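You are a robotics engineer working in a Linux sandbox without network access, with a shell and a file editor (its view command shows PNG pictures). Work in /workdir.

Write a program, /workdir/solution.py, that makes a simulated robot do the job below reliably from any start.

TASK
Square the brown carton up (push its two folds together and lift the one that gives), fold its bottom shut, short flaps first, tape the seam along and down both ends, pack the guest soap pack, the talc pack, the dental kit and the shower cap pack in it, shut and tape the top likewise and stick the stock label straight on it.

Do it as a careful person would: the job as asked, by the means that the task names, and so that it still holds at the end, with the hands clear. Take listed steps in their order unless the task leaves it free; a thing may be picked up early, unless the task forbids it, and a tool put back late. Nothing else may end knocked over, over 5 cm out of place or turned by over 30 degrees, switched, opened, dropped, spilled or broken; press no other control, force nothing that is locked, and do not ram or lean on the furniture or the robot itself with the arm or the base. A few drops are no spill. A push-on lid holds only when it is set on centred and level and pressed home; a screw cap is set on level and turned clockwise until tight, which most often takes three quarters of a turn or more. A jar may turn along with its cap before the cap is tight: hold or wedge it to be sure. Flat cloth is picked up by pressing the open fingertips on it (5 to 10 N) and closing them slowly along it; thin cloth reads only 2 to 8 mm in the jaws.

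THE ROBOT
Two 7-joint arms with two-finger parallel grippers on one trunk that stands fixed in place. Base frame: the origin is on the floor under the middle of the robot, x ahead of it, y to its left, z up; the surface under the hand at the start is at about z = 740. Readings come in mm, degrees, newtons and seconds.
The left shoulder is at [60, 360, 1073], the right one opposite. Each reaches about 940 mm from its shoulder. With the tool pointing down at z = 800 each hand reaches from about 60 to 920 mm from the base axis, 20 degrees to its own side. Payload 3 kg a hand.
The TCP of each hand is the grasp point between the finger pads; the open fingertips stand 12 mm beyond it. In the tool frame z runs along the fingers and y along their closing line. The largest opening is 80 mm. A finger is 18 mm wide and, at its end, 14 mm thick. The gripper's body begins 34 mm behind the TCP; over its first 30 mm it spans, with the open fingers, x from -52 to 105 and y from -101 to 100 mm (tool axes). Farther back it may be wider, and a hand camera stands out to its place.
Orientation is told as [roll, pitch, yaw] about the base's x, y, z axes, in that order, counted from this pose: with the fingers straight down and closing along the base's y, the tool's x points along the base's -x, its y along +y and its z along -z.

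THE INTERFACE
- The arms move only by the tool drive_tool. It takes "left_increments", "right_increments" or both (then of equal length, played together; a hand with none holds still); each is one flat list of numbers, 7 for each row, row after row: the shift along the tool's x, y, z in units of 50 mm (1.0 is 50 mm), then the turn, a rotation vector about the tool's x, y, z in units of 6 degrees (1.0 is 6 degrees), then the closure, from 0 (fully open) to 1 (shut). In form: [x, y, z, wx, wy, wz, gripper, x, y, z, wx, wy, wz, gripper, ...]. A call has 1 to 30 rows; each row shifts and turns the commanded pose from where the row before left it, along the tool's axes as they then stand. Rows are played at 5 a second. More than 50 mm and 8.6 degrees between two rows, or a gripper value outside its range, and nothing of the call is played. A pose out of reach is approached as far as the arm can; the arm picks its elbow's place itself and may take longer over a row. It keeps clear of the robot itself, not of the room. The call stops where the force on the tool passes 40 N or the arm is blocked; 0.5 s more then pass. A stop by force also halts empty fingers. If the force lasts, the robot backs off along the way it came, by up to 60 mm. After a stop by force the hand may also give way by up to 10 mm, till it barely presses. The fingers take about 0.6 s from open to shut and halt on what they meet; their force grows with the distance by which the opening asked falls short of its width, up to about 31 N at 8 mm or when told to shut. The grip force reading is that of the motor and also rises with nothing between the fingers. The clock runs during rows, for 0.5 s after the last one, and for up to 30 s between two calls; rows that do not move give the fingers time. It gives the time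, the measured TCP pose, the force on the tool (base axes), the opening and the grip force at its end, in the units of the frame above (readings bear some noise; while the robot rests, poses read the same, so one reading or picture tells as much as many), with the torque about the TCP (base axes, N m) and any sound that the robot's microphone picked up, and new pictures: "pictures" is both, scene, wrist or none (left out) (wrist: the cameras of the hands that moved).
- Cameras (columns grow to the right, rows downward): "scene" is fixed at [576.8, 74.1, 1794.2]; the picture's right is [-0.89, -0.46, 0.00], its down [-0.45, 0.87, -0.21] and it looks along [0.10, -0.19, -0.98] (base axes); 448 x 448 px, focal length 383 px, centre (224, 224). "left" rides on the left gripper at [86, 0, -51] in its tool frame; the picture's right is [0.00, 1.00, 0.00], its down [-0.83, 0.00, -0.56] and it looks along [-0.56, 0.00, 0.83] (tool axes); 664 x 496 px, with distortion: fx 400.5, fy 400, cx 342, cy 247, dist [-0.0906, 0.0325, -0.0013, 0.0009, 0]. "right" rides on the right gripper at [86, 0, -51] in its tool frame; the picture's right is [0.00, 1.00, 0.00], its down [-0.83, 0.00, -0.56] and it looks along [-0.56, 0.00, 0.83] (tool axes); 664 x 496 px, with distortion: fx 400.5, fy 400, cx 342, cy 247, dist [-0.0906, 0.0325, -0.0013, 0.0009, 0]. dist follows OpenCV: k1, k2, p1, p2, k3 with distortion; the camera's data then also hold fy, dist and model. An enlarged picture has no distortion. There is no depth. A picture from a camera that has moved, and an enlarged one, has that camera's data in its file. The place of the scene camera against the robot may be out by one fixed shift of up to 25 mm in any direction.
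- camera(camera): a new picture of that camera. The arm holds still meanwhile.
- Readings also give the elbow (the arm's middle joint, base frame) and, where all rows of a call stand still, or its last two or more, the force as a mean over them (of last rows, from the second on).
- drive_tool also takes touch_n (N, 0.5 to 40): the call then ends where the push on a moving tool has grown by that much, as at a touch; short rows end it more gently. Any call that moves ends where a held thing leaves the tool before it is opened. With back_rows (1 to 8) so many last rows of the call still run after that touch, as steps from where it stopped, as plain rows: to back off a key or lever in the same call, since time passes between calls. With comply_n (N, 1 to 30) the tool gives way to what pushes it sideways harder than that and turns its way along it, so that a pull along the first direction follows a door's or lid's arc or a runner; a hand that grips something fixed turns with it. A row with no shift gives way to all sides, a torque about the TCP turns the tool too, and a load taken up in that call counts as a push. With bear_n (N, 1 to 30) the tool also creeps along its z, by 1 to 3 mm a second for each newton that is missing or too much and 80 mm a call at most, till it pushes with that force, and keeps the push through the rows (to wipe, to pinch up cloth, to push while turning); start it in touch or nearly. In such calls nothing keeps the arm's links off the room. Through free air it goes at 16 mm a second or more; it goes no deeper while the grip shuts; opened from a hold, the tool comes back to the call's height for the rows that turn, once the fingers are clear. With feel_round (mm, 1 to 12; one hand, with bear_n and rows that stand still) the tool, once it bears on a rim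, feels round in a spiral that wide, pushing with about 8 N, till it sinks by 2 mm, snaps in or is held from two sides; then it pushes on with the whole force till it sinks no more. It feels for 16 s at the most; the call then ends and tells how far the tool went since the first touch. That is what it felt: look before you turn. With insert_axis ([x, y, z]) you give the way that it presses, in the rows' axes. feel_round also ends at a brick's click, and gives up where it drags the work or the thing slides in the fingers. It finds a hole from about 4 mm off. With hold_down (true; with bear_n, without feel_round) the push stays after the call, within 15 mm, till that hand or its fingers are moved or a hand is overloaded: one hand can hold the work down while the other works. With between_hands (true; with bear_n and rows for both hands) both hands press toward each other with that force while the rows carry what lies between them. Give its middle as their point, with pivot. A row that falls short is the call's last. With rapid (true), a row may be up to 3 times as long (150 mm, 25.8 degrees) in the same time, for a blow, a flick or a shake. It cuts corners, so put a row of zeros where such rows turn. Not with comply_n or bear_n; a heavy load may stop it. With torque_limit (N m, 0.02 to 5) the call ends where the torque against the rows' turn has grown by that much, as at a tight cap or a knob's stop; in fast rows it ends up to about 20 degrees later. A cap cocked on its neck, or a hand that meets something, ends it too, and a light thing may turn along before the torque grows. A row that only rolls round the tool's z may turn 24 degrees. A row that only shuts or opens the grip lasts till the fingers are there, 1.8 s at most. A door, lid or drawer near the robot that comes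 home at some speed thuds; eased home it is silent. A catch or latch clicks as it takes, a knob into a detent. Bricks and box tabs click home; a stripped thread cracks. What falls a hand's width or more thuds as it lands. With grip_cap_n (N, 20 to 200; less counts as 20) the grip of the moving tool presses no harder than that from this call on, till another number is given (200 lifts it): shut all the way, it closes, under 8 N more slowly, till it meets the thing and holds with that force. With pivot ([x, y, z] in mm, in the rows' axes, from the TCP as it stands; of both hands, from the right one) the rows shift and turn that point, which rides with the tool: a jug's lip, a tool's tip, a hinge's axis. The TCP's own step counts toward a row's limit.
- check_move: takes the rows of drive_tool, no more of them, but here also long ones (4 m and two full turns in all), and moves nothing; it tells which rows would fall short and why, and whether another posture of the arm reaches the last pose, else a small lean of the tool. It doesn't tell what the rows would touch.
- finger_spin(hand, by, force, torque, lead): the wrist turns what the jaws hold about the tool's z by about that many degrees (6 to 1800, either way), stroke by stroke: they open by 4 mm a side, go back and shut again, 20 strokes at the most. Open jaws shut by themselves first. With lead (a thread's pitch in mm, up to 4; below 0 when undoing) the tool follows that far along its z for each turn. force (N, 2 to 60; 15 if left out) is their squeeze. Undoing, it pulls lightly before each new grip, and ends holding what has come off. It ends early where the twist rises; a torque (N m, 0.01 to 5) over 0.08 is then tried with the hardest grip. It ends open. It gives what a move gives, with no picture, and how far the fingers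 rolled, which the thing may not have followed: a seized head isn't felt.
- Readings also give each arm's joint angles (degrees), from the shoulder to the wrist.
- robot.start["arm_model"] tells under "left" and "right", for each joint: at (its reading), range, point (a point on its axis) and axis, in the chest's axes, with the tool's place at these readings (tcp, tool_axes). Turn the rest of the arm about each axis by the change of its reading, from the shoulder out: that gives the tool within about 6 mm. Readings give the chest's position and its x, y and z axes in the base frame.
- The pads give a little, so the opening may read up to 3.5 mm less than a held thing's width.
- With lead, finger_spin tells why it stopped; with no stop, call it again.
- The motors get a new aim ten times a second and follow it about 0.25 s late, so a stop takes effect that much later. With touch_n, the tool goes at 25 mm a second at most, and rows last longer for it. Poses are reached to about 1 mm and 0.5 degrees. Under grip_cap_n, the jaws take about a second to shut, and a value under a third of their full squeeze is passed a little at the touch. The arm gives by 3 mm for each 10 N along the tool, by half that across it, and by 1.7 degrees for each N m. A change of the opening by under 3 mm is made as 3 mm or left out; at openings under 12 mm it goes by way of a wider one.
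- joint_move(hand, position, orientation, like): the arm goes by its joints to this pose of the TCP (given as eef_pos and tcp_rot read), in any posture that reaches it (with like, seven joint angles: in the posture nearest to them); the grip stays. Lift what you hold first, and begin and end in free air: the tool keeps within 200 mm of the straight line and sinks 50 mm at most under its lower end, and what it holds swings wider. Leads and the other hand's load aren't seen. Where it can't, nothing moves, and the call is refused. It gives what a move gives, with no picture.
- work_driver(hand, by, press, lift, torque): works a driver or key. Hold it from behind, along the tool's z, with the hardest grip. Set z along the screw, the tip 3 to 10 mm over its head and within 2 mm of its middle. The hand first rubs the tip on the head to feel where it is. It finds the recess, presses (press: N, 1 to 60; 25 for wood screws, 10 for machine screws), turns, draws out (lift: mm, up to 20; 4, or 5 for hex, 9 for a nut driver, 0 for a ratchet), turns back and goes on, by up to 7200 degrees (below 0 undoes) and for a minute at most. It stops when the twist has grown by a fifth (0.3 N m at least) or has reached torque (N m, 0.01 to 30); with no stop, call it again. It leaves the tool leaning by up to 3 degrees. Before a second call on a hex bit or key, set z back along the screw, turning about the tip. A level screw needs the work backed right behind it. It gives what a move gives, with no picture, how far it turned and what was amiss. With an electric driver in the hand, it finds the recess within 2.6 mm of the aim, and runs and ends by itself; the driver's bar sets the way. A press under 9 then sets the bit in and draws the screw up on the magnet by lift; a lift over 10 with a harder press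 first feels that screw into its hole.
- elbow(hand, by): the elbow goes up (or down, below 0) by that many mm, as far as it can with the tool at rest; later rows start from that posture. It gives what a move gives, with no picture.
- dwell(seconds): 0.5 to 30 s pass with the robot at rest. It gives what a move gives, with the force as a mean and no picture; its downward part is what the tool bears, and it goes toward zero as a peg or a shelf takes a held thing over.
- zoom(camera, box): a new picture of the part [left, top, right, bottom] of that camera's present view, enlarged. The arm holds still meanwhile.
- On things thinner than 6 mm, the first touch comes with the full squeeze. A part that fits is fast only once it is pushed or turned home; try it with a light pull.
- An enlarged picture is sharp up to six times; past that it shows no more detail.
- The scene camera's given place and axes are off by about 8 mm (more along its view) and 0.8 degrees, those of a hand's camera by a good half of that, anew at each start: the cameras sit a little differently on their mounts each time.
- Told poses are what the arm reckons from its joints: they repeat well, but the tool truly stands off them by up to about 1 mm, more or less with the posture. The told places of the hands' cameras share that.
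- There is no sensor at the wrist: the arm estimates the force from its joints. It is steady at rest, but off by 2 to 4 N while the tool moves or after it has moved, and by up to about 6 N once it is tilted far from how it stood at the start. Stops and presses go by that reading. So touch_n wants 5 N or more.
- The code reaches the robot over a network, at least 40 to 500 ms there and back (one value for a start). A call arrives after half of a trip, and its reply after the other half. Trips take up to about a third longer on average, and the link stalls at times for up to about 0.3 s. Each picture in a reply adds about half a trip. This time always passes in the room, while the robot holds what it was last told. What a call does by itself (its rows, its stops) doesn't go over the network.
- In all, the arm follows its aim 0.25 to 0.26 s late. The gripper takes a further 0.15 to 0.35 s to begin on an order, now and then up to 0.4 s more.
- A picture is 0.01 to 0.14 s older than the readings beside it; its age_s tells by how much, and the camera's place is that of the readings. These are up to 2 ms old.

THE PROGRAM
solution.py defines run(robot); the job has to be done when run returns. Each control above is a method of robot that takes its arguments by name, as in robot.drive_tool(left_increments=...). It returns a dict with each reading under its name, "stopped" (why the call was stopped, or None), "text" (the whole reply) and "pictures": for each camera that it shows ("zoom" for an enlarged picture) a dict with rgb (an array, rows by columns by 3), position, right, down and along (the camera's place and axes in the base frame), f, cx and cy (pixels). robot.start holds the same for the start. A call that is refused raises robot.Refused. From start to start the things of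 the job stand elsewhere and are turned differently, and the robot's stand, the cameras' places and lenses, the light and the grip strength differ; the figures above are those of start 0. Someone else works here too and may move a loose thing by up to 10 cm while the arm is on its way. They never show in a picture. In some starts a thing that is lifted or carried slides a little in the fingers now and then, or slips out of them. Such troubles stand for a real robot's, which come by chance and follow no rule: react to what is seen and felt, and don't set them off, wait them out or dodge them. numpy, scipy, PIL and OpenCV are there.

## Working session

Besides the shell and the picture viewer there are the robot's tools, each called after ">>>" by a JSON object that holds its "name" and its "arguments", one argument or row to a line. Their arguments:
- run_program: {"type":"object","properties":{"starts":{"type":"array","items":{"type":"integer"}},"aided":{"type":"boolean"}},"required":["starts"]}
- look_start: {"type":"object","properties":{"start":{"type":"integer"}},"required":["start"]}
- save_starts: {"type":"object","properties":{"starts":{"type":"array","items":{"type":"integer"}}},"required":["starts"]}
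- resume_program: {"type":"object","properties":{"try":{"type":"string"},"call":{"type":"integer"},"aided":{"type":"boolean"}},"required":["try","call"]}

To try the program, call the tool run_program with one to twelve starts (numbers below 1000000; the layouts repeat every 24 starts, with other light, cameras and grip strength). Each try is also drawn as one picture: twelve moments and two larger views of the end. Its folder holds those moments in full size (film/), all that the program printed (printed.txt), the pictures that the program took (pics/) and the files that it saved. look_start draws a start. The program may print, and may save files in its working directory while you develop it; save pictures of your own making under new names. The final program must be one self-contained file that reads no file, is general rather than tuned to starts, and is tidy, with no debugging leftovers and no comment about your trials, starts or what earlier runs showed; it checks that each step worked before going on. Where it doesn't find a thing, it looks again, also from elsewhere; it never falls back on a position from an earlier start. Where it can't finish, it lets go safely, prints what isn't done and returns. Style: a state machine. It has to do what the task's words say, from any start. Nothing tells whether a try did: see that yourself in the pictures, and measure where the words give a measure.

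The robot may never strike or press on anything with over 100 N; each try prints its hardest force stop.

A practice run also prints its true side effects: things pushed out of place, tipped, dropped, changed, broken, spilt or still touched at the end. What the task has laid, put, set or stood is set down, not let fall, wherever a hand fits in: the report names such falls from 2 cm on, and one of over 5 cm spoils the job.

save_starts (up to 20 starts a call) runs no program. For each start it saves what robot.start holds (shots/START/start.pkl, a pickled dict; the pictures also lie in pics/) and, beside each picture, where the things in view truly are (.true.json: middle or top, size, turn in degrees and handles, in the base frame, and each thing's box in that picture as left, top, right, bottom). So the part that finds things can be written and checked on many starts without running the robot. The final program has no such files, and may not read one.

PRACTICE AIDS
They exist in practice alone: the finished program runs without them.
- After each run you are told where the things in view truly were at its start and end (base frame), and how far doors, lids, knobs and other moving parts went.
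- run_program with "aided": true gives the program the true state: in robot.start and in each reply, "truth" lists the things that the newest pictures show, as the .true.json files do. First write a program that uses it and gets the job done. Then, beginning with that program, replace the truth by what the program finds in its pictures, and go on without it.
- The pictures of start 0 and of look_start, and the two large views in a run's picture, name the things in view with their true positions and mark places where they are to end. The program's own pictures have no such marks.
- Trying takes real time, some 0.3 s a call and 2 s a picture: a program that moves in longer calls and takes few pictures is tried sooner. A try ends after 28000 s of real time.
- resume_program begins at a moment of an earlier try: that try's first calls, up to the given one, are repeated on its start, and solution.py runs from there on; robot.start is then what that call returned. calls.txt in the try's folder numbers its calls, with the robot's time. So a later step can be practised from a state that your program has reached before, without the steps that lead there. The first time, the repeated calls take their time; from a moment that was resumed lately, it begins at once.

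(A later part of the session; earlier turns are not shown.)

```bash
cd /workdir; sed -n 1,470p solution.py
```

```text
"""Squares a flat carton, tapes its bottom, packs it, tapes its top and labels it, with two arms."""
import collections
import contextlib
import itertools
import math

import cv2
import numpy as np
from scipy.optimize import least_squares
from scipy.spatial.transform import Rotation

EX, EY, EZ = np.eye(3)
DOWN = np.diag([-1.0, 1.0, -1.0])
HANDS = ("left", "right")
SIDE = {"left": 1, "right": -1}
SHOULDER = {"left": np.array([60.0, 360.0, 1073.0]), "right": np.array([60.0, -360.0, 1073.0])}
TABLE = 740.0


class Trouble(Exception):
    """A step did not work."""


# ---------------------------------------------------------------- geometry

def sin(degrees):
    return np.sin(np.radians(degrees))


def cos(degrees):
    return np.cos(np.radians(degrees))


def wrap(degrees, period=360):
    return (degrees + period / 2) % period - period / 2


def lack(have, need):
    return max(0.0, need - have)


def listed(thing):
    return thing if isinstance(thing, list) else [thing]


def unit(v):
    return np.asarray(v, float) / np.linalg.norm(v)


def turn(axis, degrees):
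    return Rotation.from_rotvec(unit(axis) * math.radians(degrees)).as_matrix()


def axes(z, x):
    """Tool axes with the fingers along z and the camera's side as near to x as may be."""
    z = unit(z)
    x = unit(np.asarray(x, float) - z * np.dot(z, x))
    return np.column_stack([x, np.cross(z, x), z])


def pose(place, rotation=np.eye(3)):
    T = np.eye(4)
    T[:3, :3], T[:3, 3] = rotation, place
    return T


def tip_pose(place, rotation, tip):
    """The pose that brings the point tip of the tool to place."""
    return pose(np.asarray(place, float) - rotation @ tip, rotation)


def inward(hand, lean, camera):
    """Tool axes that lean from the hand's own side toward the middle."""
    return axes([0, -SIDE[hand] * sin(lean), -cos(lean)], camera)


def on_table(x, y, yaw):
    return pose([x, y, TABLE], turn(EZ, yaw))


def yaw_of(T):
    return math.degrees(math.atan2(T[1, 0], T[0, 0]))


def inverse(T):
    return pose(-T[:3, :3].T @ T[:3, 3], T[:3, :3].T)


def apply(T, points):
    return np.asarray(points, float) @ T[:3, :3].T + T[:3, 3]


def shifted(T, by):
    return pose(T[:3, 3] + by, T[:3, :3])


def raised(T, by):
    return shifted(T, by * EZ)


def gap(A, B):
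    """Distance and angle between two poses."""
    return (np.linalg.norm(A[:3, 3] - B[:3, 3]),
            math.degrees(Rotation.from_matrix(A[:3, :3].T @ B[:3, :3]).magnitude()))


def blend(A, B, share):
    twist = Rotation.from_matrix(A[:3, :3].T @ B[:3, :3]).as_rotvec()
    return pose(A[:3, 3] + share * (B[:3, 3] - A[:3, 3]), A[:3, :3] @ Rotation.from_rotvec(twist * share).as_matrix())


def grid(*ranges):
    return np.array(list(itertools.product(*ranges)), float)


# ---------------------------------------------------------------- pictures

CAMERA_AT = np.array([86.0, 0.0, -51.0])
CAMERA_AXES = np.array([EY, unit([-0.83, 0, -0.56]), unit([-0.56, 0, 0.83])])
TONE = np.array([[1, -1, 0], [0, -1, 1], [0, 0.3, 0]], np.float32)
COLOURS = {name: np.array(tone) for name, tone in {
    "light": (0, 0, 0.02), "shade": (0, 0, -0.16), "white": (-0.05, 0.16, 0.05), "dark": (0, 0.24, -0.27),
    "card": (0.14, -0.11, -0.14), "orange": (0.32, -0.45, -0.14), "yellow": (0.09, -0.8, 0),
    "green": (-0.58, -0.26, -0.06), "blue": (-0.5, 0.55, -0.13), "pink": (0.3, 0.3, -0.05)}.items()}
PAD = np.array([[9, 39.6, 10.1], [9, 49.0, 10.0], [9, 48.9, -5.3], [-9, 48.9, -5.0], [-9, 40.8, -4.8]])
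PADS_IN_VIEW = np.array([0.0, 38.0, 92.0])


class Edges:
    """The edges of a model, cut into pieces of three points each."""

    def __init__(self, segments, piece=20.0):
        points, ways = [], []
        for a, b in np.asarray(segments, float):
            count = max(1, round(np.linalg.norm(b - a) / piece))
            shares = (np.arange(3 * count) + 0.5) / (3 * count)
            points += list(a + np.outer(shares, b - a))
            ways += [unit(b - a)] * (3 * count)
        self.points, self.ways = np.array(points), np.array(ways)


class View:
    """A picture of a hand's camera.

    Its tone is red over green, blue over green and brightness, as logarithms, counted from the table's tone.
    """

    def __init__(self, picture, mount=np.eye(4), table=0.0, opening=None):
        told = pose(picture["position"], np.column_stack([picture[k] for k in ("right", "down", "along")]))
        self.pose = told @ mount
        self.place = self.pose[:3, 3]
        self.focus = np.array([picture["f"], picture["fy"]])
        self.centre = np.array([picture["cx"], picture["cy"]]) - 0.5
        self.distortion = picture["dist"]
        light = np.log(cv2.GaussianBlur(picture["rgb"].astype(np.float32), (0, 0), 0.8) + 12)
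        self.tone = light @ TONE.T - np.float32(table)
        self.clear = np.ones(light.shape[:2], np.float32)
        self.smooth = {}
        if opening is not None:
            self.hide_fingers(told @ inverse(pose(CAMERA_AT, CAMERA_AXES.T)), opening)

    def hide_fingers(self, tool, opening):
        for side in (-1, 1):
            corners = [[x, side * (opening / 2 + y), z] for x in (-12, 12)
                       for y, z in ((-2, 14), (16, 14), (-2, -10), (19, -10), (10, -40), (36, -40))]
            self.hide(apply(tool, corners))

    def hide(self, points):
        """Leaves out what lies behind the hull of these points."""
        outline = cv2.convexHull(np.round(self.project(points)).clip(-5000, 5000).astype(np.int32))
        cv2.fillConvexPoly(self.clear, outline, 0.0)

    def project(self, points):
        local = (np.asarray(points, float) - self.place) @ self.pose[:3, :3]
        depth = np.maximum(local[..., 2], 5.0)
        x, y = local[..., 0] / depth, local[..., 1] / depth
        k1, k2, p1, p2, k3 = self.distortion
        r = np.minimum(x * x + y * y, 2.0)
        gain = 1 + r * (k1 + r * (k2 + r * k3))
        return np.stack([x * gain + 2 * p1 * x * y + p2 * (r + 2 * x * x),
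                         y * gain + 2 * p2 * x * y + p1 * (r + 2 * y * y)], -1) * self.focus + self.centre

    @staticmethod
    def sample(image, pixels):
        """The image at these pixels (rows by columns by 2); zero outside it."""
        return cv2.remap(image, pixels.astype(np.float32), None, cv2.INTER_LINEAR)

    def tones(self, points):
        """The tone at these points (rows by columns by 3), and whether they are in view."""
        pixels = self.project(points)
        return self.sample(self.tone, pixels), self.sample(self.clear, pixels) > 0.99

    def steps(self, points, ways, width):
        """For each piece of each of several placed models: the step in tone across it, and whether it is in view."""
        if width not in self.smooth:
            self.smooth[width] = cv2.GaussianBlur(self.tone, (0, 0), width / 2)
        pixels = self.project(points)
        along = self.project(points + ways) - pixels
        across = along[..., ::-1] * (width, -width) / (np.linalg.norm(along, axis=-1, keepdims=True) + 1e-9)
        step = self.sample(self.smooth[width], pixels + across) - self.sample(self.smooth[width], pixels - across)
        seen = np.minimum(self.sample(self.clear, pixels + across), self.sample(self.clear, pixels - across))
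        return (step.reshape(len(points), -1, 3, 3).mean(axis=2),
                seen.reshape(len(points), -1, 3).min(axis=2) > 0.99)


def find_mount(pictures):
    """How a hand's camera truly sits against its told place, from the pads of the open fingers in its pictures."""
    local = dict(position=CAMERA_AT, right=CAMERA_AXES[0], down=CAMERA_AXES[1], along=CAMERA_AXES[2])
    views = [View({**picture, **local}) for picture in pictures]
    mirrored = (PAD * (1, -1, 1))[::-1]
    edges = Edges([pair for pad in (PAD, mirrored) for pair in zip(pad, pad[1:])], piece=6)
    points, ways = (edges.points - CAMERA_AT) @ CAMERA_AXES.T, edges.ways @ CAMERA_AXES.T
    best = np.zeros(4)
    stages = [(14, 24, 21, 0, 7), (3, 6, 9, 0, 4), (1.2, 3, 7, 0.6, 3)] + [(0.4, 1.2, 5, 0.3, 1.5)] * 3
    for reach, depth, count, roll, width in stages:
        span = np.linspace(-1, 1, count)
        tries = best + grid(reach * span, reach * span, depth * span, np.unique(np.linspace(-roll, roll, 5)))
        rolls = Rotation.from_euler("z", tries[:, 3:], degrees=True).as_matrix()
        placed = (points - tries[:, None, :3]) @ rolls @ CAMERA_AXES + CAMERA_AT
        score = sum(np.tanh(6 * view.steps(placed, ways @ rolls @ CAMERA_AXES, width)[0][..., 2]).mean(axis=1)
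                    for view in views)
        best = tries[np.argmax(score)]
    return pose(best[:3], turn(EZ, best[3]))


def find_table_tone(views):
    """The tone of the bare table where it is well lit: its hue is the commonest there, but for the carton's."""
    strip = grid(range(600, 780, 10), range(-750, 320, 10), [TABLE])[None]
    tones = np.concatenate([tone[seen] for tone, seen in (view.tones(strip) for view in views)])

    def like(hue, within=0.05):
        return np.linalg.norm(tones[:, :2] - hue, axis=1) < within

    hue = max(tones[::5, :2], key=lambda hue: like(hue).sum() - 4 * like(hue - COLOURS["card"][:2]).sum())
    bare = tones[like(hue, 0.09)]
    low, high = np.percentile(bare[:, 2], (30, 80))
    return np.median(bare[(bare[:, 2] >= low) & (bare[:, 2] <= high)], axis=0)


def find_table_edge(views, start, way, breadth):
    """How far from start, along way, the table begins; or the view begins, if the table's edge is out of it."""
    depths = np.arange(0, 360, 3)
    points = start + depths[:, None, None] * way + np.outer(np.arange(0, breadth, 10), np.cross(EZ, way))
    tones, seen = zip(*(view.tones(points) for view in views))
    light = np.ma.array(np.array(tones)[..., 2], mask=~np.array(seen)).mean(axis=0)
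    rise = np.ma.median(light[4:] - light[:-4], axis=1)
    return float(depths[2 + rise.argmax()] if rise.max() > 0.06 else depths[np.argmax(light.count(axis=1) > 0)])


def find_squint(sightings):
    """The turn of a camera about the finger pads that makes its sightings of things from two sides agree.

    A sighting is a pair of a view and the place of the thing in it.
    """
    def turned(angles):
        return tip_pose(PADS_IN_VIEW, Rotation.from_euler("xy", angles, degrees=True).as_matrix(), PADS_IN_VIEW)

    def place(view, seen_at, angles):
        camera = view.pose @ turned(angles)
        ray = camera[:3, :3] @ apply(inverse(view.pose), seen_at)
        return (camera[:3, 3] + ray * (seen_at[2] - camera[2, 3]) / ray[2])[:2]

    def misses(angles):
        return np.concatenate([place(*one, angles) - place(*other, angles) for one, other in sightings] + [angles])

    return turned(least_squares(misses, np.zeros(2), loss="soft_l1", f_scale=2).x)


# ---------------------------------------------------------------- finding things

PACKS = {"talc pack": ("green", (88, 48, 34)), "guest soap pack": ("yellow", (84, 54, 32)),
         "shower cap pack": ("pink", (70, 50, 28)), "dental kit": ("blue", (125, 36, 28))}


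def block(length, width, height):
    return grid((-length / 2, length / 2), (-width / 2, width / 2), (0, height))


def drum(x, y, radius, *heights):
    return np.array([[x + radius * cos(a), y + radius * sin(a), z] for a in range(0, 360, 20) for z in heights])


# A model is a list of convex parts: the colours along a part's outline, and its corners in the thing's frame.
FLAT_CARTON = [(["card"], np.vstack([grid((-127, 127), [107], (0, 7)), grid((-127, 127), [-257], (4, 11))]))]
WALL_ANGLES = (0, 12, 18, 24, 36, 48, 60, 72, 90)
GUN = [(["blue"], drum(33.5, 10, 37, 53)), (["orange"], drum(33.5, 10, 54, 5, 53)),
       (["blue"], grid((-152, -20), (-28, -7), (14, 44)))]
UPTURNED_GUN = [(["shade", "light"], np.array([[-41, -17, 54], [-41, 37, 54], [142, 62, 54], [66, -17, 54]])),
                (["orange"], drum(33.5, -10, 54, 0, 48)[20:]), (["blue"], grid((-152, -41), (7, 28), (11, 41)))]
FEEDER = [(["light"], grid((-57, 57), (-38, 38), [75])), (["dark"], grid((-28, 82), (-59, 59), (0, 74)))]


def pack_model(name, size):
    return [([PACKS[name][0], "white"], block(*size))]


def tube_model(angle):
    """The carton on its side, with its short walls raised by this angle."""
    bottom = grid((-127, 127), (-113, 113), [0])
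    top = bottom + [0, -150 * cos(angle), 7 + 150 * sin(angle)]
    return [(["card"], np.vstack([bottom, top]))] if angle else FLAT_CARTON


def nearest_colour(tones):
    distances = [((tones - tone) ** 2).sum(axis=-1) for tone in COLOURS.values()]
    return np.array(list(COLOURS))[np.argmin(distances, axis=0)]


def colour_share(views, points, *colours):
    """The share of these points that show one of the colours, in the view in which it is largest."""
    return max(np.mean(seen & np.isin(nearest_colour(tones), colours))
               for tones, seen in (view.tones(points[None]) for view in views))


def patches(views, colour, height, front, area):
    """The largest patches of a colour on a level plane above the table: for each, the frame of its rectangle."""
    xs, ys = np.arange(front - 30, 1020, 3), np.arange(-900, 520, 3)
    points = grid(xs, [0], [TABLE + height])[:, None] + np.outer(ys, EY)
    found = []
    for view in views:
        tones, seen = view.tones(points)
        mask = np.uint8(seen & (nearest_colour(cv2.blur(tones, (3, 3))) == colour))
        mask = cv2.morphologyEx(mask, cv2.MORPH_OPEN, np.ones((3, 3)))
        mask = cv2.morphologyEx(mask, cv2.MORPH_CLOSE, np.ones((7, 7)))
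        for outline in cv2.findContours(mask, cv2.RETR_EXTERNAL, cv2.CHAIN_APPROX_SIMPLE)[0]:
            share = 9 * cv2.contourArea(outline) / area
            corners = cv2.boxPoints(cv2.minAreaRect(outline))[:, ::-1] * 3 + (xs[0], ys[0])
            long_side = max(corners[1] - corners[0], corners[2] - corners[1], key=np.linalg.norm)
            if 0.2 < share < 4:
                yaw = math.degrees(math.atan2(long_side[1], long_side[0]))
                found.append((abs(math.log(share)), on_table(*corners.mean(axis=0), yaw)))
    kept = []
    for _, frame in sorted(found, key=lambda item: item[0]):
        if all(gap(frame, other)[0] > 25 for other in kept):
            kept.append(frame)
    return kept[:4]


def outline(view, corners, frame, open_top):
    """The edges that bound a convex part in a view; of an open-topped part only those that reach the table."""
    order = cv2.convexHull(view.project(apply(frame, corners)).astype(np.float32), returnPoints=False).ravel()
    segments = zip(corners[order], corners[np.roll(order, -1)])
    return Edges([(a, b) for a, b in segments if not open_top or min(a[2], b[2]) < 1])


def rate(views, model, frame, shifts, size, open_top):
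    """How well the model's outlines lie on edges in the views, for several small shifts and turns of its frame."""
    rotations = frame[:3, :3] @ Rotation.from_euler("z", shifts[:, 2:], degrees=True).as_matrix()
    places = frame[:3, 3] + shifts[:, :2] @ frame[:3, :2].T
    total, count = np.zeros(len(shifts)), np.zeros(len(shifts))
    for view in views:
        width = max(1.5, round(0.8 * size * view.focus[0] / np.linalg.norm(view.place - frame[:3, 3])))
        for colours, corners in model:
            edges = outline(view, corners, frame, open_top)
            step, seen = view.steps(edges.points @ rotations.transpose(0, 2, 1) + places[:, None],
                                    edges.ways @ rotations.transpose(0, 2, 1), width)
            fitting = np.tanh(np.max([-step @ unit(COLOURS[colour]) for colour in colours], axis=0) / 0.1)
            strength = np.tanh(np.linalg.norm(step, axis=-1) / 0.15)
            total += (seen * (fitting + strength) / 2).sum(axis=1)
            count += seen.sum(axis=1)
    return total / (count + 4)


def fit(views, model, guesses, reach=15.0, swing=12.0, open_top=False):
    """The frame near one of the guesses in which the model suits the views best, and its score from 0 to 1."""
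    radius = np.linalg.norm(np.vstack([corners for _, corners in model])[:, :2], axis=1).max()
    size, frames, score = min(12.0, reach / 3), guesses, 0.0
    while frames and size > 0.4:
        span, angle = np.arange(-reach, reach + 0.01, size), math.degrees(size / radius)
        shifts = grid(span, span, np.linspace(-swing, swing, 2 * math.ceil(swing / angle) + 1))
        scores = np.array([rate(views, model, frame, shifts, size, open_top) for frame in frames])
        which, best = np.unravel_index(scores.argmax(), scores.shape)
        frames, score = [frames[which] @ pose([*shifts[best, :2], 0], turn(EZ, shifts[best, 2]))], scores.max()
        size, reach, swing = size / 2, size * 1.5, angle * 1.5
    return (frames[0] if frames else None), score


def find_pack(views, front, name, *known):
    """A pack's frame, its size as it lies, and the score. It most likely lies flat, and where it is known to."""
    colour, (length, width, height) = PACKS[name]
    doubts = {(length, width, height): 0, (length, height, width): 0.08, (width, height, length): 0.15}
    fits = {size: fit(views, pack_model(name, size),
                      patches(views, colour, size[2] * 0.7, front, size[0] * size[1]) + list(known), swing=20)
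            for size in doubts}
    size = max(doubts, key=lambda size: fits[size][1] - doubts[size])
    frame, score = fits[size]
    return frame, size, score + 0.15 * any(gap(frame, place)[0] < 10 for place in known)


def find_flat_carton(views, front, *known):
    guesses = [on_table(*frame[:2, 3], wrap(yaw_of(frame) + 90, 180)) @ pose(75 * EY)
               for frame in patches(views, "card", 8, front, 364 * 254)]
    return fit(views, FLAT_CARTON, guesses + list(known), reach=36)


def find_gun(views, front, *known):
    """The gun's frame on the table, whether it lies upside down, and the score."""
    rolls = patches(views, "orange", 45, front, 11000)
    found = []
    for model, roll_at, side, dullness in ((GUN, (33.5, 10, 0), -1, 0), (UPTURNED_GUN, (45, -25, 0), 1, 0.1)):
        def handle_share(frame):
            return colour_share(views, apply(frame, grid(range(-140, -45, 5), (14 * side, 21 * side), [42])), "blue")

        guesses = [max((on_table(*roll[:2, 3], yaw) @ inverse(pose(roll_at)) for yaw in range(0, 360, 3)),
                       key=handle_share) for roll in rolls]
        frame, score = fit(views, model, guesses + list(known), reach=27, swing=12)
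        found.append((frame, model is UPTURNED_GUN, score + dullness if score and handle_share(frame) > 0.4 else 0.0))
    return max(found, key=lambda option: option[-1])


def find_slip(view, gun):
    """How the gun has slipped from this frame in the fingers, and the score: its handle looks wider where it rose."""
    ends, shares = np.array([[-72, -17.5, 41], [-112, -17.5, 41]]), np.linspace(0, 1, 30)[:, None]
    edges, scores = [], []
    for side in (-1, 1):
        edge = ends + 12 * side * EY
        for span, width in ((np.arange(-14, 14, 0.4), 4), (np.arange(-1, 1, 0.05), 2)):
            lines = edge + grid(0.6 * span, span)[..., None] * EY
            points = lines[:, :1] + shares * (lines[:, 1:] - lines[:, :1])
            step, _ = view.steps(apply(gun, points), -side * gun[:3, 0], width)
            score = np.tanh(step @ unit(COLOURS["blue"]) / 0.3).mean(axis=1)
            edge = lines[score.argmax()]
        edges.append(edge)
        scores.append(score.max())
    camera = apply(inverse(gun), view.place)
    near, far = camera + ((edges[0] + edges[1]) / 2 - camera) * 21 / (edges[1] - edges[0])[:, 1:2]
    slope = (far[2] - near[2]) / (near[0] - far[0])
    place = [-30, 0, near[2] - slope * (-30 - near[0])]
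    return tip_pose(place, turn(EY, math.degrees(math.atan(slope))), [-30, 0, 41]), min(scores)


def find_slide(view, gun):
    """How far the gun has slid forward in the fingers, by the rear edge of its side plate, and the score."""
    slides = np.arange(-3, 37, 0.5)
    edges = grid([-38], np.linspace(10, 17, 9), [4]) + slides[:, None, None] * EX
    step, _ = view.steps(apply(gun, edges), -gun[:3, 1], 3)
    score = np.tanh(step @ unit(COLOURS["orange"]) / 0.25).mean(axis=1)
    return (slides[score.argmax()] if score.max() > 0.55 else 0.0), score.max()


def find_long_slide(view, gun):
    """How far the gun has slid forward in the fingers, if so far that its handle is seen to end."""
    for slide in range(108, 47, -4):
        across = apply(gun, grid([slide - 152], np.linspace(-30, -5, 6), [20]))
        if not colour_share([view], across, "blue", "dark"):
            return slide
    return 0


def find_roll(views, front):
    """A point on top of the gun's roll, however the gun lies, or none: from where most views show its colour."""
    spots = grid(np.arange(front, front + 520, 8), np.arange(-900, 200, 8), [TABLE])
    spots = spots + np.outer(np.arange(15, 250, 8), EZ)[:, None]
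    votes = sum(seen & (nearest_colour(tones) == "orange") for tones, seen in (view.tones(spots) for view in views))
    likely = spots[(votes >= 2) & (votes >= np.sort(votes, axis=None)[-40])]
    if not len(likely):
        return []
    near = np.linalg.norm(likely[:, None] - likely[::len(likely) // 300 + 1], axis=2) < 80
    return [likely[near[:, near.sum(axis=0).argmax()]].mean(axis=0) + 20 * EZ]


def find_feeder(views, front, *known):
    guesses = [on_table(*frame[:2, 3], yaw) @ pose(-27 * EX)
               for frame in patches(views, "dark", 55, front, 14000) for yaw in range(-60, 61, 30)]
    return fit(views, FEEDER, guesses + list(known), reach=36, swing=16)


def sightings(views, models):
    """Of the things that both of two views show well: where each view has them."""
    pairs = []
```

```bash
cd /workdir; sed -n 470,1180p solution.py | cut -c1-130 | head -420
```

```text
    pairs = []
    for model, frame in models:
        middle = np.vstack([corners for _, corners in model]).mean(axis=0)
        fits = [fit([view], model, [frame], 9, 3) for view in views]
        if all(score > 0.5 for _, score in fits):
            pairs.append([(view, apply(seen, middle)) for view, (seen, _) in zip(views, fits)])
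    return pairs


# ---------------------------------------------------------------- arms

HARDEST_GRIP = {"left": 30, "right": 200}


def wrist(T, hand):
    """Where the wrist is, seen from the shoulder."""
    return T[:3, 3] - 207 * T[:3, 2] - SHOULDER[hand]


def forearm_end(T, hand):
    """Where the forearm ends, beside the wrist, seen from the shoulder."""
    arm = wrist(T, hand)
    return arm - 88 * unit(arm - T[:3, 2] * (arm @ T[:3, 2]))


def stretch(T, hand):
    """How far the arm is stretched beyond what is easy for it; at 15 mm it is straight."""
    return np.linalg.norm(forearm_end(T, hand)) - 703


def within_reach(T, hand):
    """This pose, drawn toward the shoulder if it would stretch the arm."""
    return shifted(T, -unit(wrist(T, hand) * (1, 1, 0)) * lack(3, stretch(T, hand)))


def lean_and_twist(T, hand):
    """The tool's lean from straight down (a rotation vector) and its twist, unwrapped to suit the last joint."""
    lean = np.cross(-EZ, T[:3, 2])
    lean *= math.acos(np.clip(-T[2, 2], -1, 1)) / max(np.linalg.norm(lean), 1e-9)
    twist = yaw_of(Rotation.from_rotvec(-lean).as_matrix() @ T[:3, :3] @ DOWN)
    outward = unit(wrist(T, hand) * (1, 1, 0))
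    middle = math.degrees(math.atan2(outward[1], outward[0]) - lean @ outward) - 45 * SIDE[hand]
    return lean, middle + wrap(twist - middle)


def glide(A, B, hand):
    """The way from pose A to pose B, as a function of the share gone."""
    if gap(A, B)[1] < 30:
        return lambda share: blend(A, B, share)
    (lean_a, twist_a), (lean_b, twist_b) = lean_and_twist(A, hand), lean_and_twist(B, hand)
    return lambda share: pose(A[:3, 3] + share * (B[:3, 3] - A[:3, 3]),
                              Rotation.from_rotvec(lean_a + share * (lean_b - lean_a)).as_matrix()
                              @ turn(EZ, twist_a + share * (twist_b - twist_a)) @ DOWN)


class Arms:
    """Moves the two hands through poses of the base frame, and takes their pictures."""

    def __init__(self, robot):
        self.robot, self.now = robot, robot.start
        self.aim = {hand: self.at(hand) for hand in HANDS}
        self.width = {hand: 80.0 for hand in HANDS}
        self.mount = {hand: np.eye(4) for hand in HANDS}
        self.table_tone = {hand: 0.0 for hand in HANDS}
        self.heard = ""

    def at(self, hand):
        rotation = Rotation.from_euler("xyz", self.now[hand + "_tcp_rot"], degrees=True).as_matrix()
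        return pose(self.now[hand + "_eef_pos"], rotation @ DOWN)

    def opening(self, hand):
        return self.now[hand + "_opening"]

    def force(self, hand):
        return np.array(self.now.get(hand + "_mean force", self.now[hand + "_contact_force"]), float)

    def paths(self, goals, step, spin):
        """Cuts the ways through the goals into rows, as many for one hand as for the other."""
        goals = {hand: listed(goal) for hand, goal in goals.items()}
        paths = {hand: [self.aim[hand]] for hand in goals}
        for k in range(max(map(len, goals.values()))):
            ways = {hand: glide(paths[hand][-1], goal[min(k, len(goal) - 1)], hand) for hand, goal in goals.items()}
            parts = np.array([gap(way(i / 6), way((i + 1) / 6)) for way in ways.values() for i in range(6)])
            count = max(1, math.ceil(6 * (parts / (step, spin)).max() - 1e-6))
            for hand, way in ways.items():
                paths[hand] += [way((i + 1) / count) for i in range(count)]
        return paths

    def rows(self, hand, path):
        rows = []
        for before, after in zip(path, path[1:]):
            step = inverse(before) @ after
            twist = Rotation.from_matrix(step[:3, :3]).as_rotvec(degrees=True)
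            rows += [*step[:3, 3] / 50, *twist / 6, 1 - self.width[hand] / 80]
        return [float(number) for number in rows]

    def go(self, goals, step=40.0, spin=8.0, jaws=None, rest=0, exact=True, **options):
        """Moves each hand to its goal, a pose or a list of poses. Tells whether a touch ended the move."""
        paths = self.paths(goals, step, spin)
        for hand, path in paths.items():
            path[1:] = [T if exact else within_reach(T, hand) for T in path[1:] + [path[-1]] * rest]
            self.width[hand] = self.width[hand] if jaws is None else jaws
        for first in range(0, len(path) - 1, 30):
            parts = {hand: path[first:first + 31] for hand, path in paths.items()}
            rows = {hand + "_increments": self.rows(hand, part) for hand, part in parts.items()}
            self.now = self.robot.drive_tool(**rows, **options)
            self.heard += str(self.now.get("heard", ""))
            stopped, short = self.now["stopped"], "hand out of reach" in self.now["text"]
            for hand, part in parts.items():
                self.aim[hand] = self.at(hand) if stopped or short else part[-1]
            if short and max(gap(self.at(hand), part[-1])[0] for hand, part in parts.items()) > 12:
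                raise Trouble("a hand cannot reach its place")
            if stopped and "as was asked" in stopped:
                return True
            if stopped:
                raise Trouble(stopped)
        return False

    def travel(self, goals, **options):
        """A move that ends in free air, where the hands truly stand at their aims."""
        goals = {hand: [within_reach(T, hand) for T in listed(goal)] for hand, goal in goals.items()}
        self.go(goals, rest=1, exact=False, **options)
        for hand in goals:
            self.aim[hand] = self.at(hand)

    def press(self, hand, way, toward, force, stiffness, start, end, idle=None):
        """Follows way(depth) from free air at start till the hand pushes with this force, and tells the depth."""
        self.go({hand: way(start)}, step=5, rest=2)
        idle, depth = self.force(hand) if idle is None else idle, start
        while (push := (idle - self.force(hand)) @ toward) < force - 1:
            if depth >= end:
                raise Trouble("there is nothing to press on")
            depth = min(end, depth + np.clip((force - push) / stiffness, 1, 5))
            self.go({hand: way(depth)}, step=3, rest=2)
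        return depth

    def jaws(self, width, hand):
        self.go({hand: self.aim[hand]}, jaws=width, rest=2, grip_cap_n=HARDEST_GRIP[hand])

    def settle(self, hand, out):
        """With the tool where it is, takes an arm that has drifted into an easy posture, its elbow so far outward."""
        T, joints = self.aim[hand], self.now[hand + "_joint angles"]
        line = unit(wrist(T, hand) * (1, 1, 0))
        outward = SIDE[hand] * np.cross(EZ, line) @ (self.now[hand + "_elbow"] - SHOULDER[hand])
        if abs(outward - out) < 60 and max(abs(joints[2]), abs(joints[4])) < 95 and joints[5] > 15:
            return
        bearing = -SIDE[hand] * math.degrees(math.atan2(line[1], line[0]))
        last_joint = bearing + SIDE[hand] * lean_and_twist(T, hand)[1]
        like = [bearing - 0.4 * out, 15 + 0.2 * out, 0.45 * out, joints[3], 0, 60, last_joint]
        angles = Rotation.from_matrix(T[:3, :3] @ DOWN).as_euler("xyz", degrees=True).tolist()
        with contextlib.suppress(self.robot.Refused):
            self.now = self.robot.joint_move(hand=hand, position=T[:3, 3].tolist(), orientation=angles, like=like)
            self.aim[hand] = self.at(hand)

    def picture(self, hand):
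        return self.robot.camera(camera=hand)["pictures"][hand]

    def view(self, hand, picture):
        return View(picture, self.mount[hand], self.table_tone[hand], self.opening(hand))

    def look(self, *hands):
        return [self.view(hand, self.picture(hand)) for hand in hands]


# ---------------------------------------------------------------- planning

ROLLER = np.array([141.0, -50.0, 29.0])
LEG = 47
PACKING_PITCH = 22
HAND_SHAPE = np.vstack([grid((-24, 0, 24), np.linspace(-101, 101, 15), (-36, -90)), grid((-50, 98), (-15, 15), [-45]),
                        grid([112], (-15, 15), [-66]), grid((-44, 44), (-40, 40, 105), (-125, -170))])
GUN_SHAPE = np.vstack([drum(33.5, 10, 54, 0, 58), grid(np.linspace(-20, 153, 5), [-62], (0, 58)),
                       grid([120], [0], (0, 58)), grid([153], [-30], (0, 58)),
                       grid(np.linspace(-152, -45, 5), (-28, -7), (14, 44))])


def gun_grasp(lean=0.0, twist=0.0):
    """The hand on the gun's handle, in the gun's frame."""
    return pose([-37, -17.5, 31], turn(EY, -lean) @ turn(EZ, twist) @ DOWN)


def gun_pose(x, z, pitch, y=0.0, roll=90.0):
    """The gun with its roller at x along the seam and z above the table, pitched nose down; unrolled, it lies flat."""
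    return tip_pose([x, y, z], turn(EX, roll) @ turn(EZ, -pitch), ROLLER)


def cramping(carton, rim, pitch, margin=0):
    """How much too near the right wrist and the gun's handle come to the shoulder, at the carton's near end."""
    gun = carton @ gun_pose(-135, rim, pitch)
    return (lack(np.linalg.norm(wrist(gun @ gun_grasp(), "right")), 280 + margin)
            + lack(distance(SHOULDER["right"][None], gun @ pose([-152, -17.5, 29])), 165 + margin))


def rearing(angle, y, lean, twist, lift=0.0):
    """The hand at the end of the handle, when the gun is raised on its nose by this angle; in the lying gun's frame."""
    place = [150 - 288 * cos(angle) + 29 * sin(angle), y, 288 * sin(angle) + 28 * cos(angle) + lift]
    return pose(place, turn(EY, -lean * angle / 60) @ turn(EZ, twist) @ DOWN)


def pitched(pitch):
    return axes([sin(pitch), 0, -cos(pitch)], EX)


def awkwardness(T):
    """A cost for poses that take the left arm near the end of its reach or of its last joint, or fold its wrist."""
    arm = wrist(T, "left")
    reach, backward = np.linalg.norm(arm), -unit(arm[:2]) @ T[:2, 2]
    last_joint = lean_and_twist(T, "left")[1] - math.degrees(math.atan2(arm[1], arm[0]))
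    return (3 * lack(last_joint, -175) + 3 * lack(90, last_joint) + lack(-40, stretch(T, "left")) + lack(reach, 430)
            + 0.5 * max(backward, 0) * lack(reach, 680))


def right_arm_reaches(T):
    arm = wrist(T, "right")
    last_joint = lean_and_twist(T, "right")[1] - math.degrees(math.atan2(arm[1], arm[0]))
    return stretch(T, "right") < 6 and np.linalg.norm(arm) > 300 and -105 < last_joint < 195


def cheapest(options):
    """Of options that begin with their cost, the rest of the cheapest; or nothing."""
    return min(options, key=lambda option: option[0])[1:] if options else None


def footprint(frame, xs, ys):
    return apply(frame, grid(np.linspace(*xs, 10), np.linspace(*ys, 8), [0]))


def pack_box(frame, size):
    return frame, (-size[0] / 2, size[0] / 2), (-size[1] / 2, size[1] / 2), (-50, size[2])


def pack_footprint(frame, size):
    return footprint(*pack_box(frame, size)[:3])


def room(points, frame, *spans):
    """How far the points keep outside a box in this frame; below zero where they enter it."""
    local = apply(inverse(frame), points)[:, :len(spans)]
    low, high = np.array(spans, float).T
    beyond = np.maximum(low - local, local - high)
    return (np.linalg.norm(beyond.clip(0), axis=1) + beyond.max(axis=1).clip(max=0)).min()


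def distance(points, frame):
    return np.linalg.norm(points[:, :2] - frame[:2, 3], axis=1).min()


def squaring_room(points, place):
    return min(room(points, place, (-130, 130), (-262, 150)), room(points, place, (-45, 75), (0, 262)),
               distance(points, place) - 145)


def working_room(points, place):
    return min(room(points, place, (-35, 35), (-205, 205)), distance(points, place) - 150)


def open_carton_box(place):
    return on_table(*place[:2, 3], 0), (-120, 120), (-152, 152), (-50, 172)


class Table:
    """What lies where on the table, and the places chosen for the work."""

    def __init__(self, front, left_end):
        self.front, self.left_end = front, left_end
        self.gun = self.feeder = self.squaring_place = self.work_place = self.packing_place = None
        self.gun_upturned = False
        self.packs = {}
        self.flat_way = []

    @property
    def board(self):
        """A box behind the face of the board that leans at the back of the table."""
        return pose([self.front + 425, 0, TABLE], turn(EY, 26)), (0, 500), (-450, 100), (-100, 400)

    def tall_things(self):
        return np.vstack([footprint(self.feeder, (-57, 84), (-60, 60)), footprint(self.gun, (-153, -20), (-28, -7)),
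                          footprint(self.gun, (-20, 153), (-62, 64))])

    def choose_places(self, flat):
        """Chooses where to square the carton, where and how turned to tape it, and where to pack it."""
        tall = self.tall_things()
        packs = [pack_footprint(*pack) for pack in self.packs.values()]
        label_way = footprint(self.feeder, (-230, -57), (-40, 110))
        spots = grid(self.front + np.arange(110, 241, 10), np.arange(-320, 20, 10))

        def way(place):
            return [blend(flat, place, share) for share in np.linspace(0.2, 1, 5)]

        def squaring_cost(place):
            crowding = (lack(room(tall, place, (-127, 127), (-262, 190)), 15)
                        + lack(room(tall, place, (-50, 50), (-340, 0)), 15)
                        + lack(room(tall, place, (-105, 105), (-315, 262)), 10) + lack(distance(tall, place), 155)
                        + lack(min(room(tall, frame, (-127, 127), (-260, 110)) for frame in way(place)), 8))
            return (10 * crowding + 25 * sum(squaring_room(pack, place) < 5 for pack in packs)
                    + 0.5 * lack(place[0, 3], self.front + 135) + 0.5 * lack(place[0, 3], 520)
                    + 3 * lack(self.front + 190, place[0, 3])
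                    + 3 * lack(800, distance(SHOULDER["left"][None], place))
                    + 0.1 * np.linalg.norm(place[:2, 3] - (600, -170)))

        def work_cost(place):
            crowding = (lack(distance(tall, place), 180) + lack(room(tall, place, (-110, 110), (-230, 230)), 10)
                        + lack(room(label_way, place, (-114, 114), (-79, 79)), 15))
            straining = (3 * cramping(place, 179, 38) + cramping(place, 179, 38, 20)
                         + lack(790, distance(SHOULDER["left"][None], place))
                         + lack(-10, stretch(place @ gun_pose(140, 200, 90) @ gun_grasp(), "right")))
            return (10 * crowding + 3 * straining + 15 * sum(working_room(pack, place) < 5 for pack in packs)
                    + lack(place[0, 3], self.front + 130) + 0.5 * lack(self.front + 190, place[0, 3])
                    + lack(100, gap(place, self.squaring_place)[0])
                    + 1.5 * abs(yaw_of(place)) + 0.3 * lack(place[1, 3], -150))

        self.squaring_place = min((on_table(*spot, 0) for spot in spots), key=squaring_cost)
        self.flat_way = [flat] + way(self.squaring_place)
        self.work_place = min((on_table(*spot, yaw) for spot in spots for yaw in range(-20, 16, 5)), key=work_cost)
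        x, y = self.work_place[:2, 3]
        too_far = lack(770, distance(SHOULDER["left"][None], self.work_place))
        self.packing_place = on_table(max(x - 1.6 * too_far, min(x, self.front + 100)), y, 0)

    def spare_room(self, points):
        """How far a pack with this footprint keeps out of the way of the work that is still to do."""
        rooms = [room(points, frame, (-127, 127), (-260, 110)) for frame in self.flat_way]
        rooms += [squaring_room(points, self.squaring_place)] if self.flat_way else []
        return min([working_room(points, place) for place in (self.work_place, self.packing_place)] + rooms)

    def obstacles(self, name):
        """Boxes round the feeder's body and all packs but the named one."""
        packs = [pack_box(*pack) for other, pack in self.packs.items() if other != name]
        return packs + [(self.feeder, (-30, 84), (-60, 60), (-50, 76))]

    def hand_room(self, T, opening, name, *boxes):
        """How far a hand at this pose keeps from these boxes, the feeder and all packs but the named one."""
        fingers = grid((-9, 9), np.outer((-1, 1), (opening / 2, opening / 2 + 15)).ravel(), (12, -10))
        points = apply(T, np.vstack([HAND_SHAPE, fingers]))
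        boxes = [*boxes, (self.feeder, (-57, 0), (-38, 38), (-50, 76)), *self.obstacles(name)]
        return min(points[:, 2].min() - TABLE, *(room(points, *box) for box in boxes))

    def grasps(self, name, frame, carton, pitches=(0, PACKING_PITCH, -PACKING_PITCH)):
        """Clear grasps of a pack in this frame, the easiest first: cost, the left hand's pose in the frame, opening."""
        size = self.packs[name][1]
        options = []
        for pitch, flip in itertools.product(pitches, (0, 180)):
            grasp = pose((size[2] - 2) * EZ, turn(EZ, flip) @ pitched(pitch))
            clear, opening = max((min(10, self.hand_room(frame @ grasp, opening, name, carton)), opening)
                                 for opening in (min(80, size[1] + 24), size[1] + 12))
            if clear > 3 and stretch(frame @ grasp, "left") < 10:
                options.append((8 * lack(clear, 8) + awkwardness(frame @ grasp), grasp, opening))
        return sorted(options, key=lambda option: option[0])

    def packing_cost(self, name, frame):
        """How hard it will be to take a pack from this frame once the carton stands open."""
        grasps = self.grasps(name, frame, open_carton_box(self.packing_place), [PACKING_PITCH])
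        return grasps[0][0] if grasps else 1000

    def well_placed(self, name):
        frame, size = self.packs[name]
        return self.spare_room(pack_footprint(frame, size)) > 5 and self.packing_cost(name, frame) < 50

    def table_room(self, points):
        return min(points[:, 0].min() - self.front, self.left_end - points[:, 1].max())

    def parking(self, name, carton):
        """A grasp of a pack, its opening, and a free place for the pack from which it is easy to take again."""
        frame, size = self.packs[name]
        grasps = self.grasps(name, frame, carton)
        if not grasps:
            return None
        others = np.vstack([footprint(*box[:3]) for box in self.obstacles(name)])
        places = []
        for x, y, yaw in grid(range(35, 400, 20), np.arange(0, self.left_end - 30, 20), range(0, 180, 30)):
            place = on_table(self.front + x, y, yaw)
            points = pack_footprint(place, size)
            inside, apart = self.table_room(points), room(others, *pack_box(place, size)[:3])
            if inside > 10 and apart > 10 and self.spare_room(points) > 12:
                strain = min(awkwardness(place @ pose(30 * EZ, turn(EZ, flip) @ pitched(PACKING_PITCH)))
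                             for flip in (0, 180))
                places.append((strain + lack(apart, 45) + lack(inside, 25) + 0.05 * gap(place, frame)[0], place))
        places.sort(key=lambda option: option[0])
        places = (place for _, place in places if self.packing_cost(name, place) < 25)
        options = []
        for (rank, place), flip, (cost, grasp, opening) in itertools.product(
                enumerate(itertools.islice(places, 25)), (0, 180), grasps):
            place = place @ pose([0, 0, 0], turn(EZ, flip))
            if self.hand_room(place @ grasp, size[1] + 12, name, carton) > 6:
                strain = awkwardness(place @ grasp) + 0.03 * gap(place, frame)[1]
                options.append((cost + rank + strain, grasp, opening, place))
        return cheapest(options)

    def sliding(self, name, carton):
        """For a pack that is hemmed in: the left hand's pose in its frame, and the shift that draws it free."""
        frame, size = self.packs[name]
        points = pack_footprint(frame, size)
        options = []
        for length, heading in grid(range(20, 141, 20), range(0, 360, 30)):
            shift = length * turn(EZ, heading) @ EX
            grasps = self.grasps(name, shifted(frame, shift), carton)
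            if not grasps or self.table_room(points + shift) < 5:
                continue
            swept = np.vstack([points + share * shift for share in (0.25, 0.5, 0.75, 1)])
            crowding = sum(lack(room(swept, *box[:3]), 3) for box in [carton, *self.obstacles(name)])
            for share, yaw, pitch in grid((0, -0.3, 0.3), range(0, 360, 45), (0, -PACKING_PITCH)):
                tip = [9 * (pitch < 0), 0, 12.5]
                press = tip_pose([share * size[0], 0, size[2]], turn(EZ, yaw) @ pitched(pitch), tip)
                clear = min(self.hand_room(shifted(frame @ press, part * shift), 4, name, carton) for part in (0, 1))
                if clear > 4 and stretch(frame @ press, "left") < 10:
                    cost = grasps[0][0] + 20 * crowding + 0.5 * length + 60 * abs(share) + 3 * lack(clear, 12)
                    options.append((cost + awkwardness(frame @ press), press, shift))
        return cheapest(options)

    def right_hand_room(self, T, opening, carton, girth=95):
        """How far the right hand at this pose, and its forearm, keep from all but the gun; below zero out of reach."""
        forearm = SHOULDER["right"] + np.outer((1, 0.8, 0.6), forearm_end(T, "right")) + np.outer((0, 40, 80), EZ)
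        clear = min(self.hand_room(T, opening, None, carton, self.board), room(forearm, *carton) - girth)
        return clear if right_arm_reaches(T) else -1.0

    def gun_room(self, frames, carton):
        points = np.vstack([apply(frame, GUN_SHAPE) for frame in frames])
        return min(room(points, *box) for box in [carton, self.board, *self.obstacles(None)])

    def fetching(self, place, carton):
        """A clear grip on the gun, and the frame as near to place as may be in which this grip can lay it down."""
```

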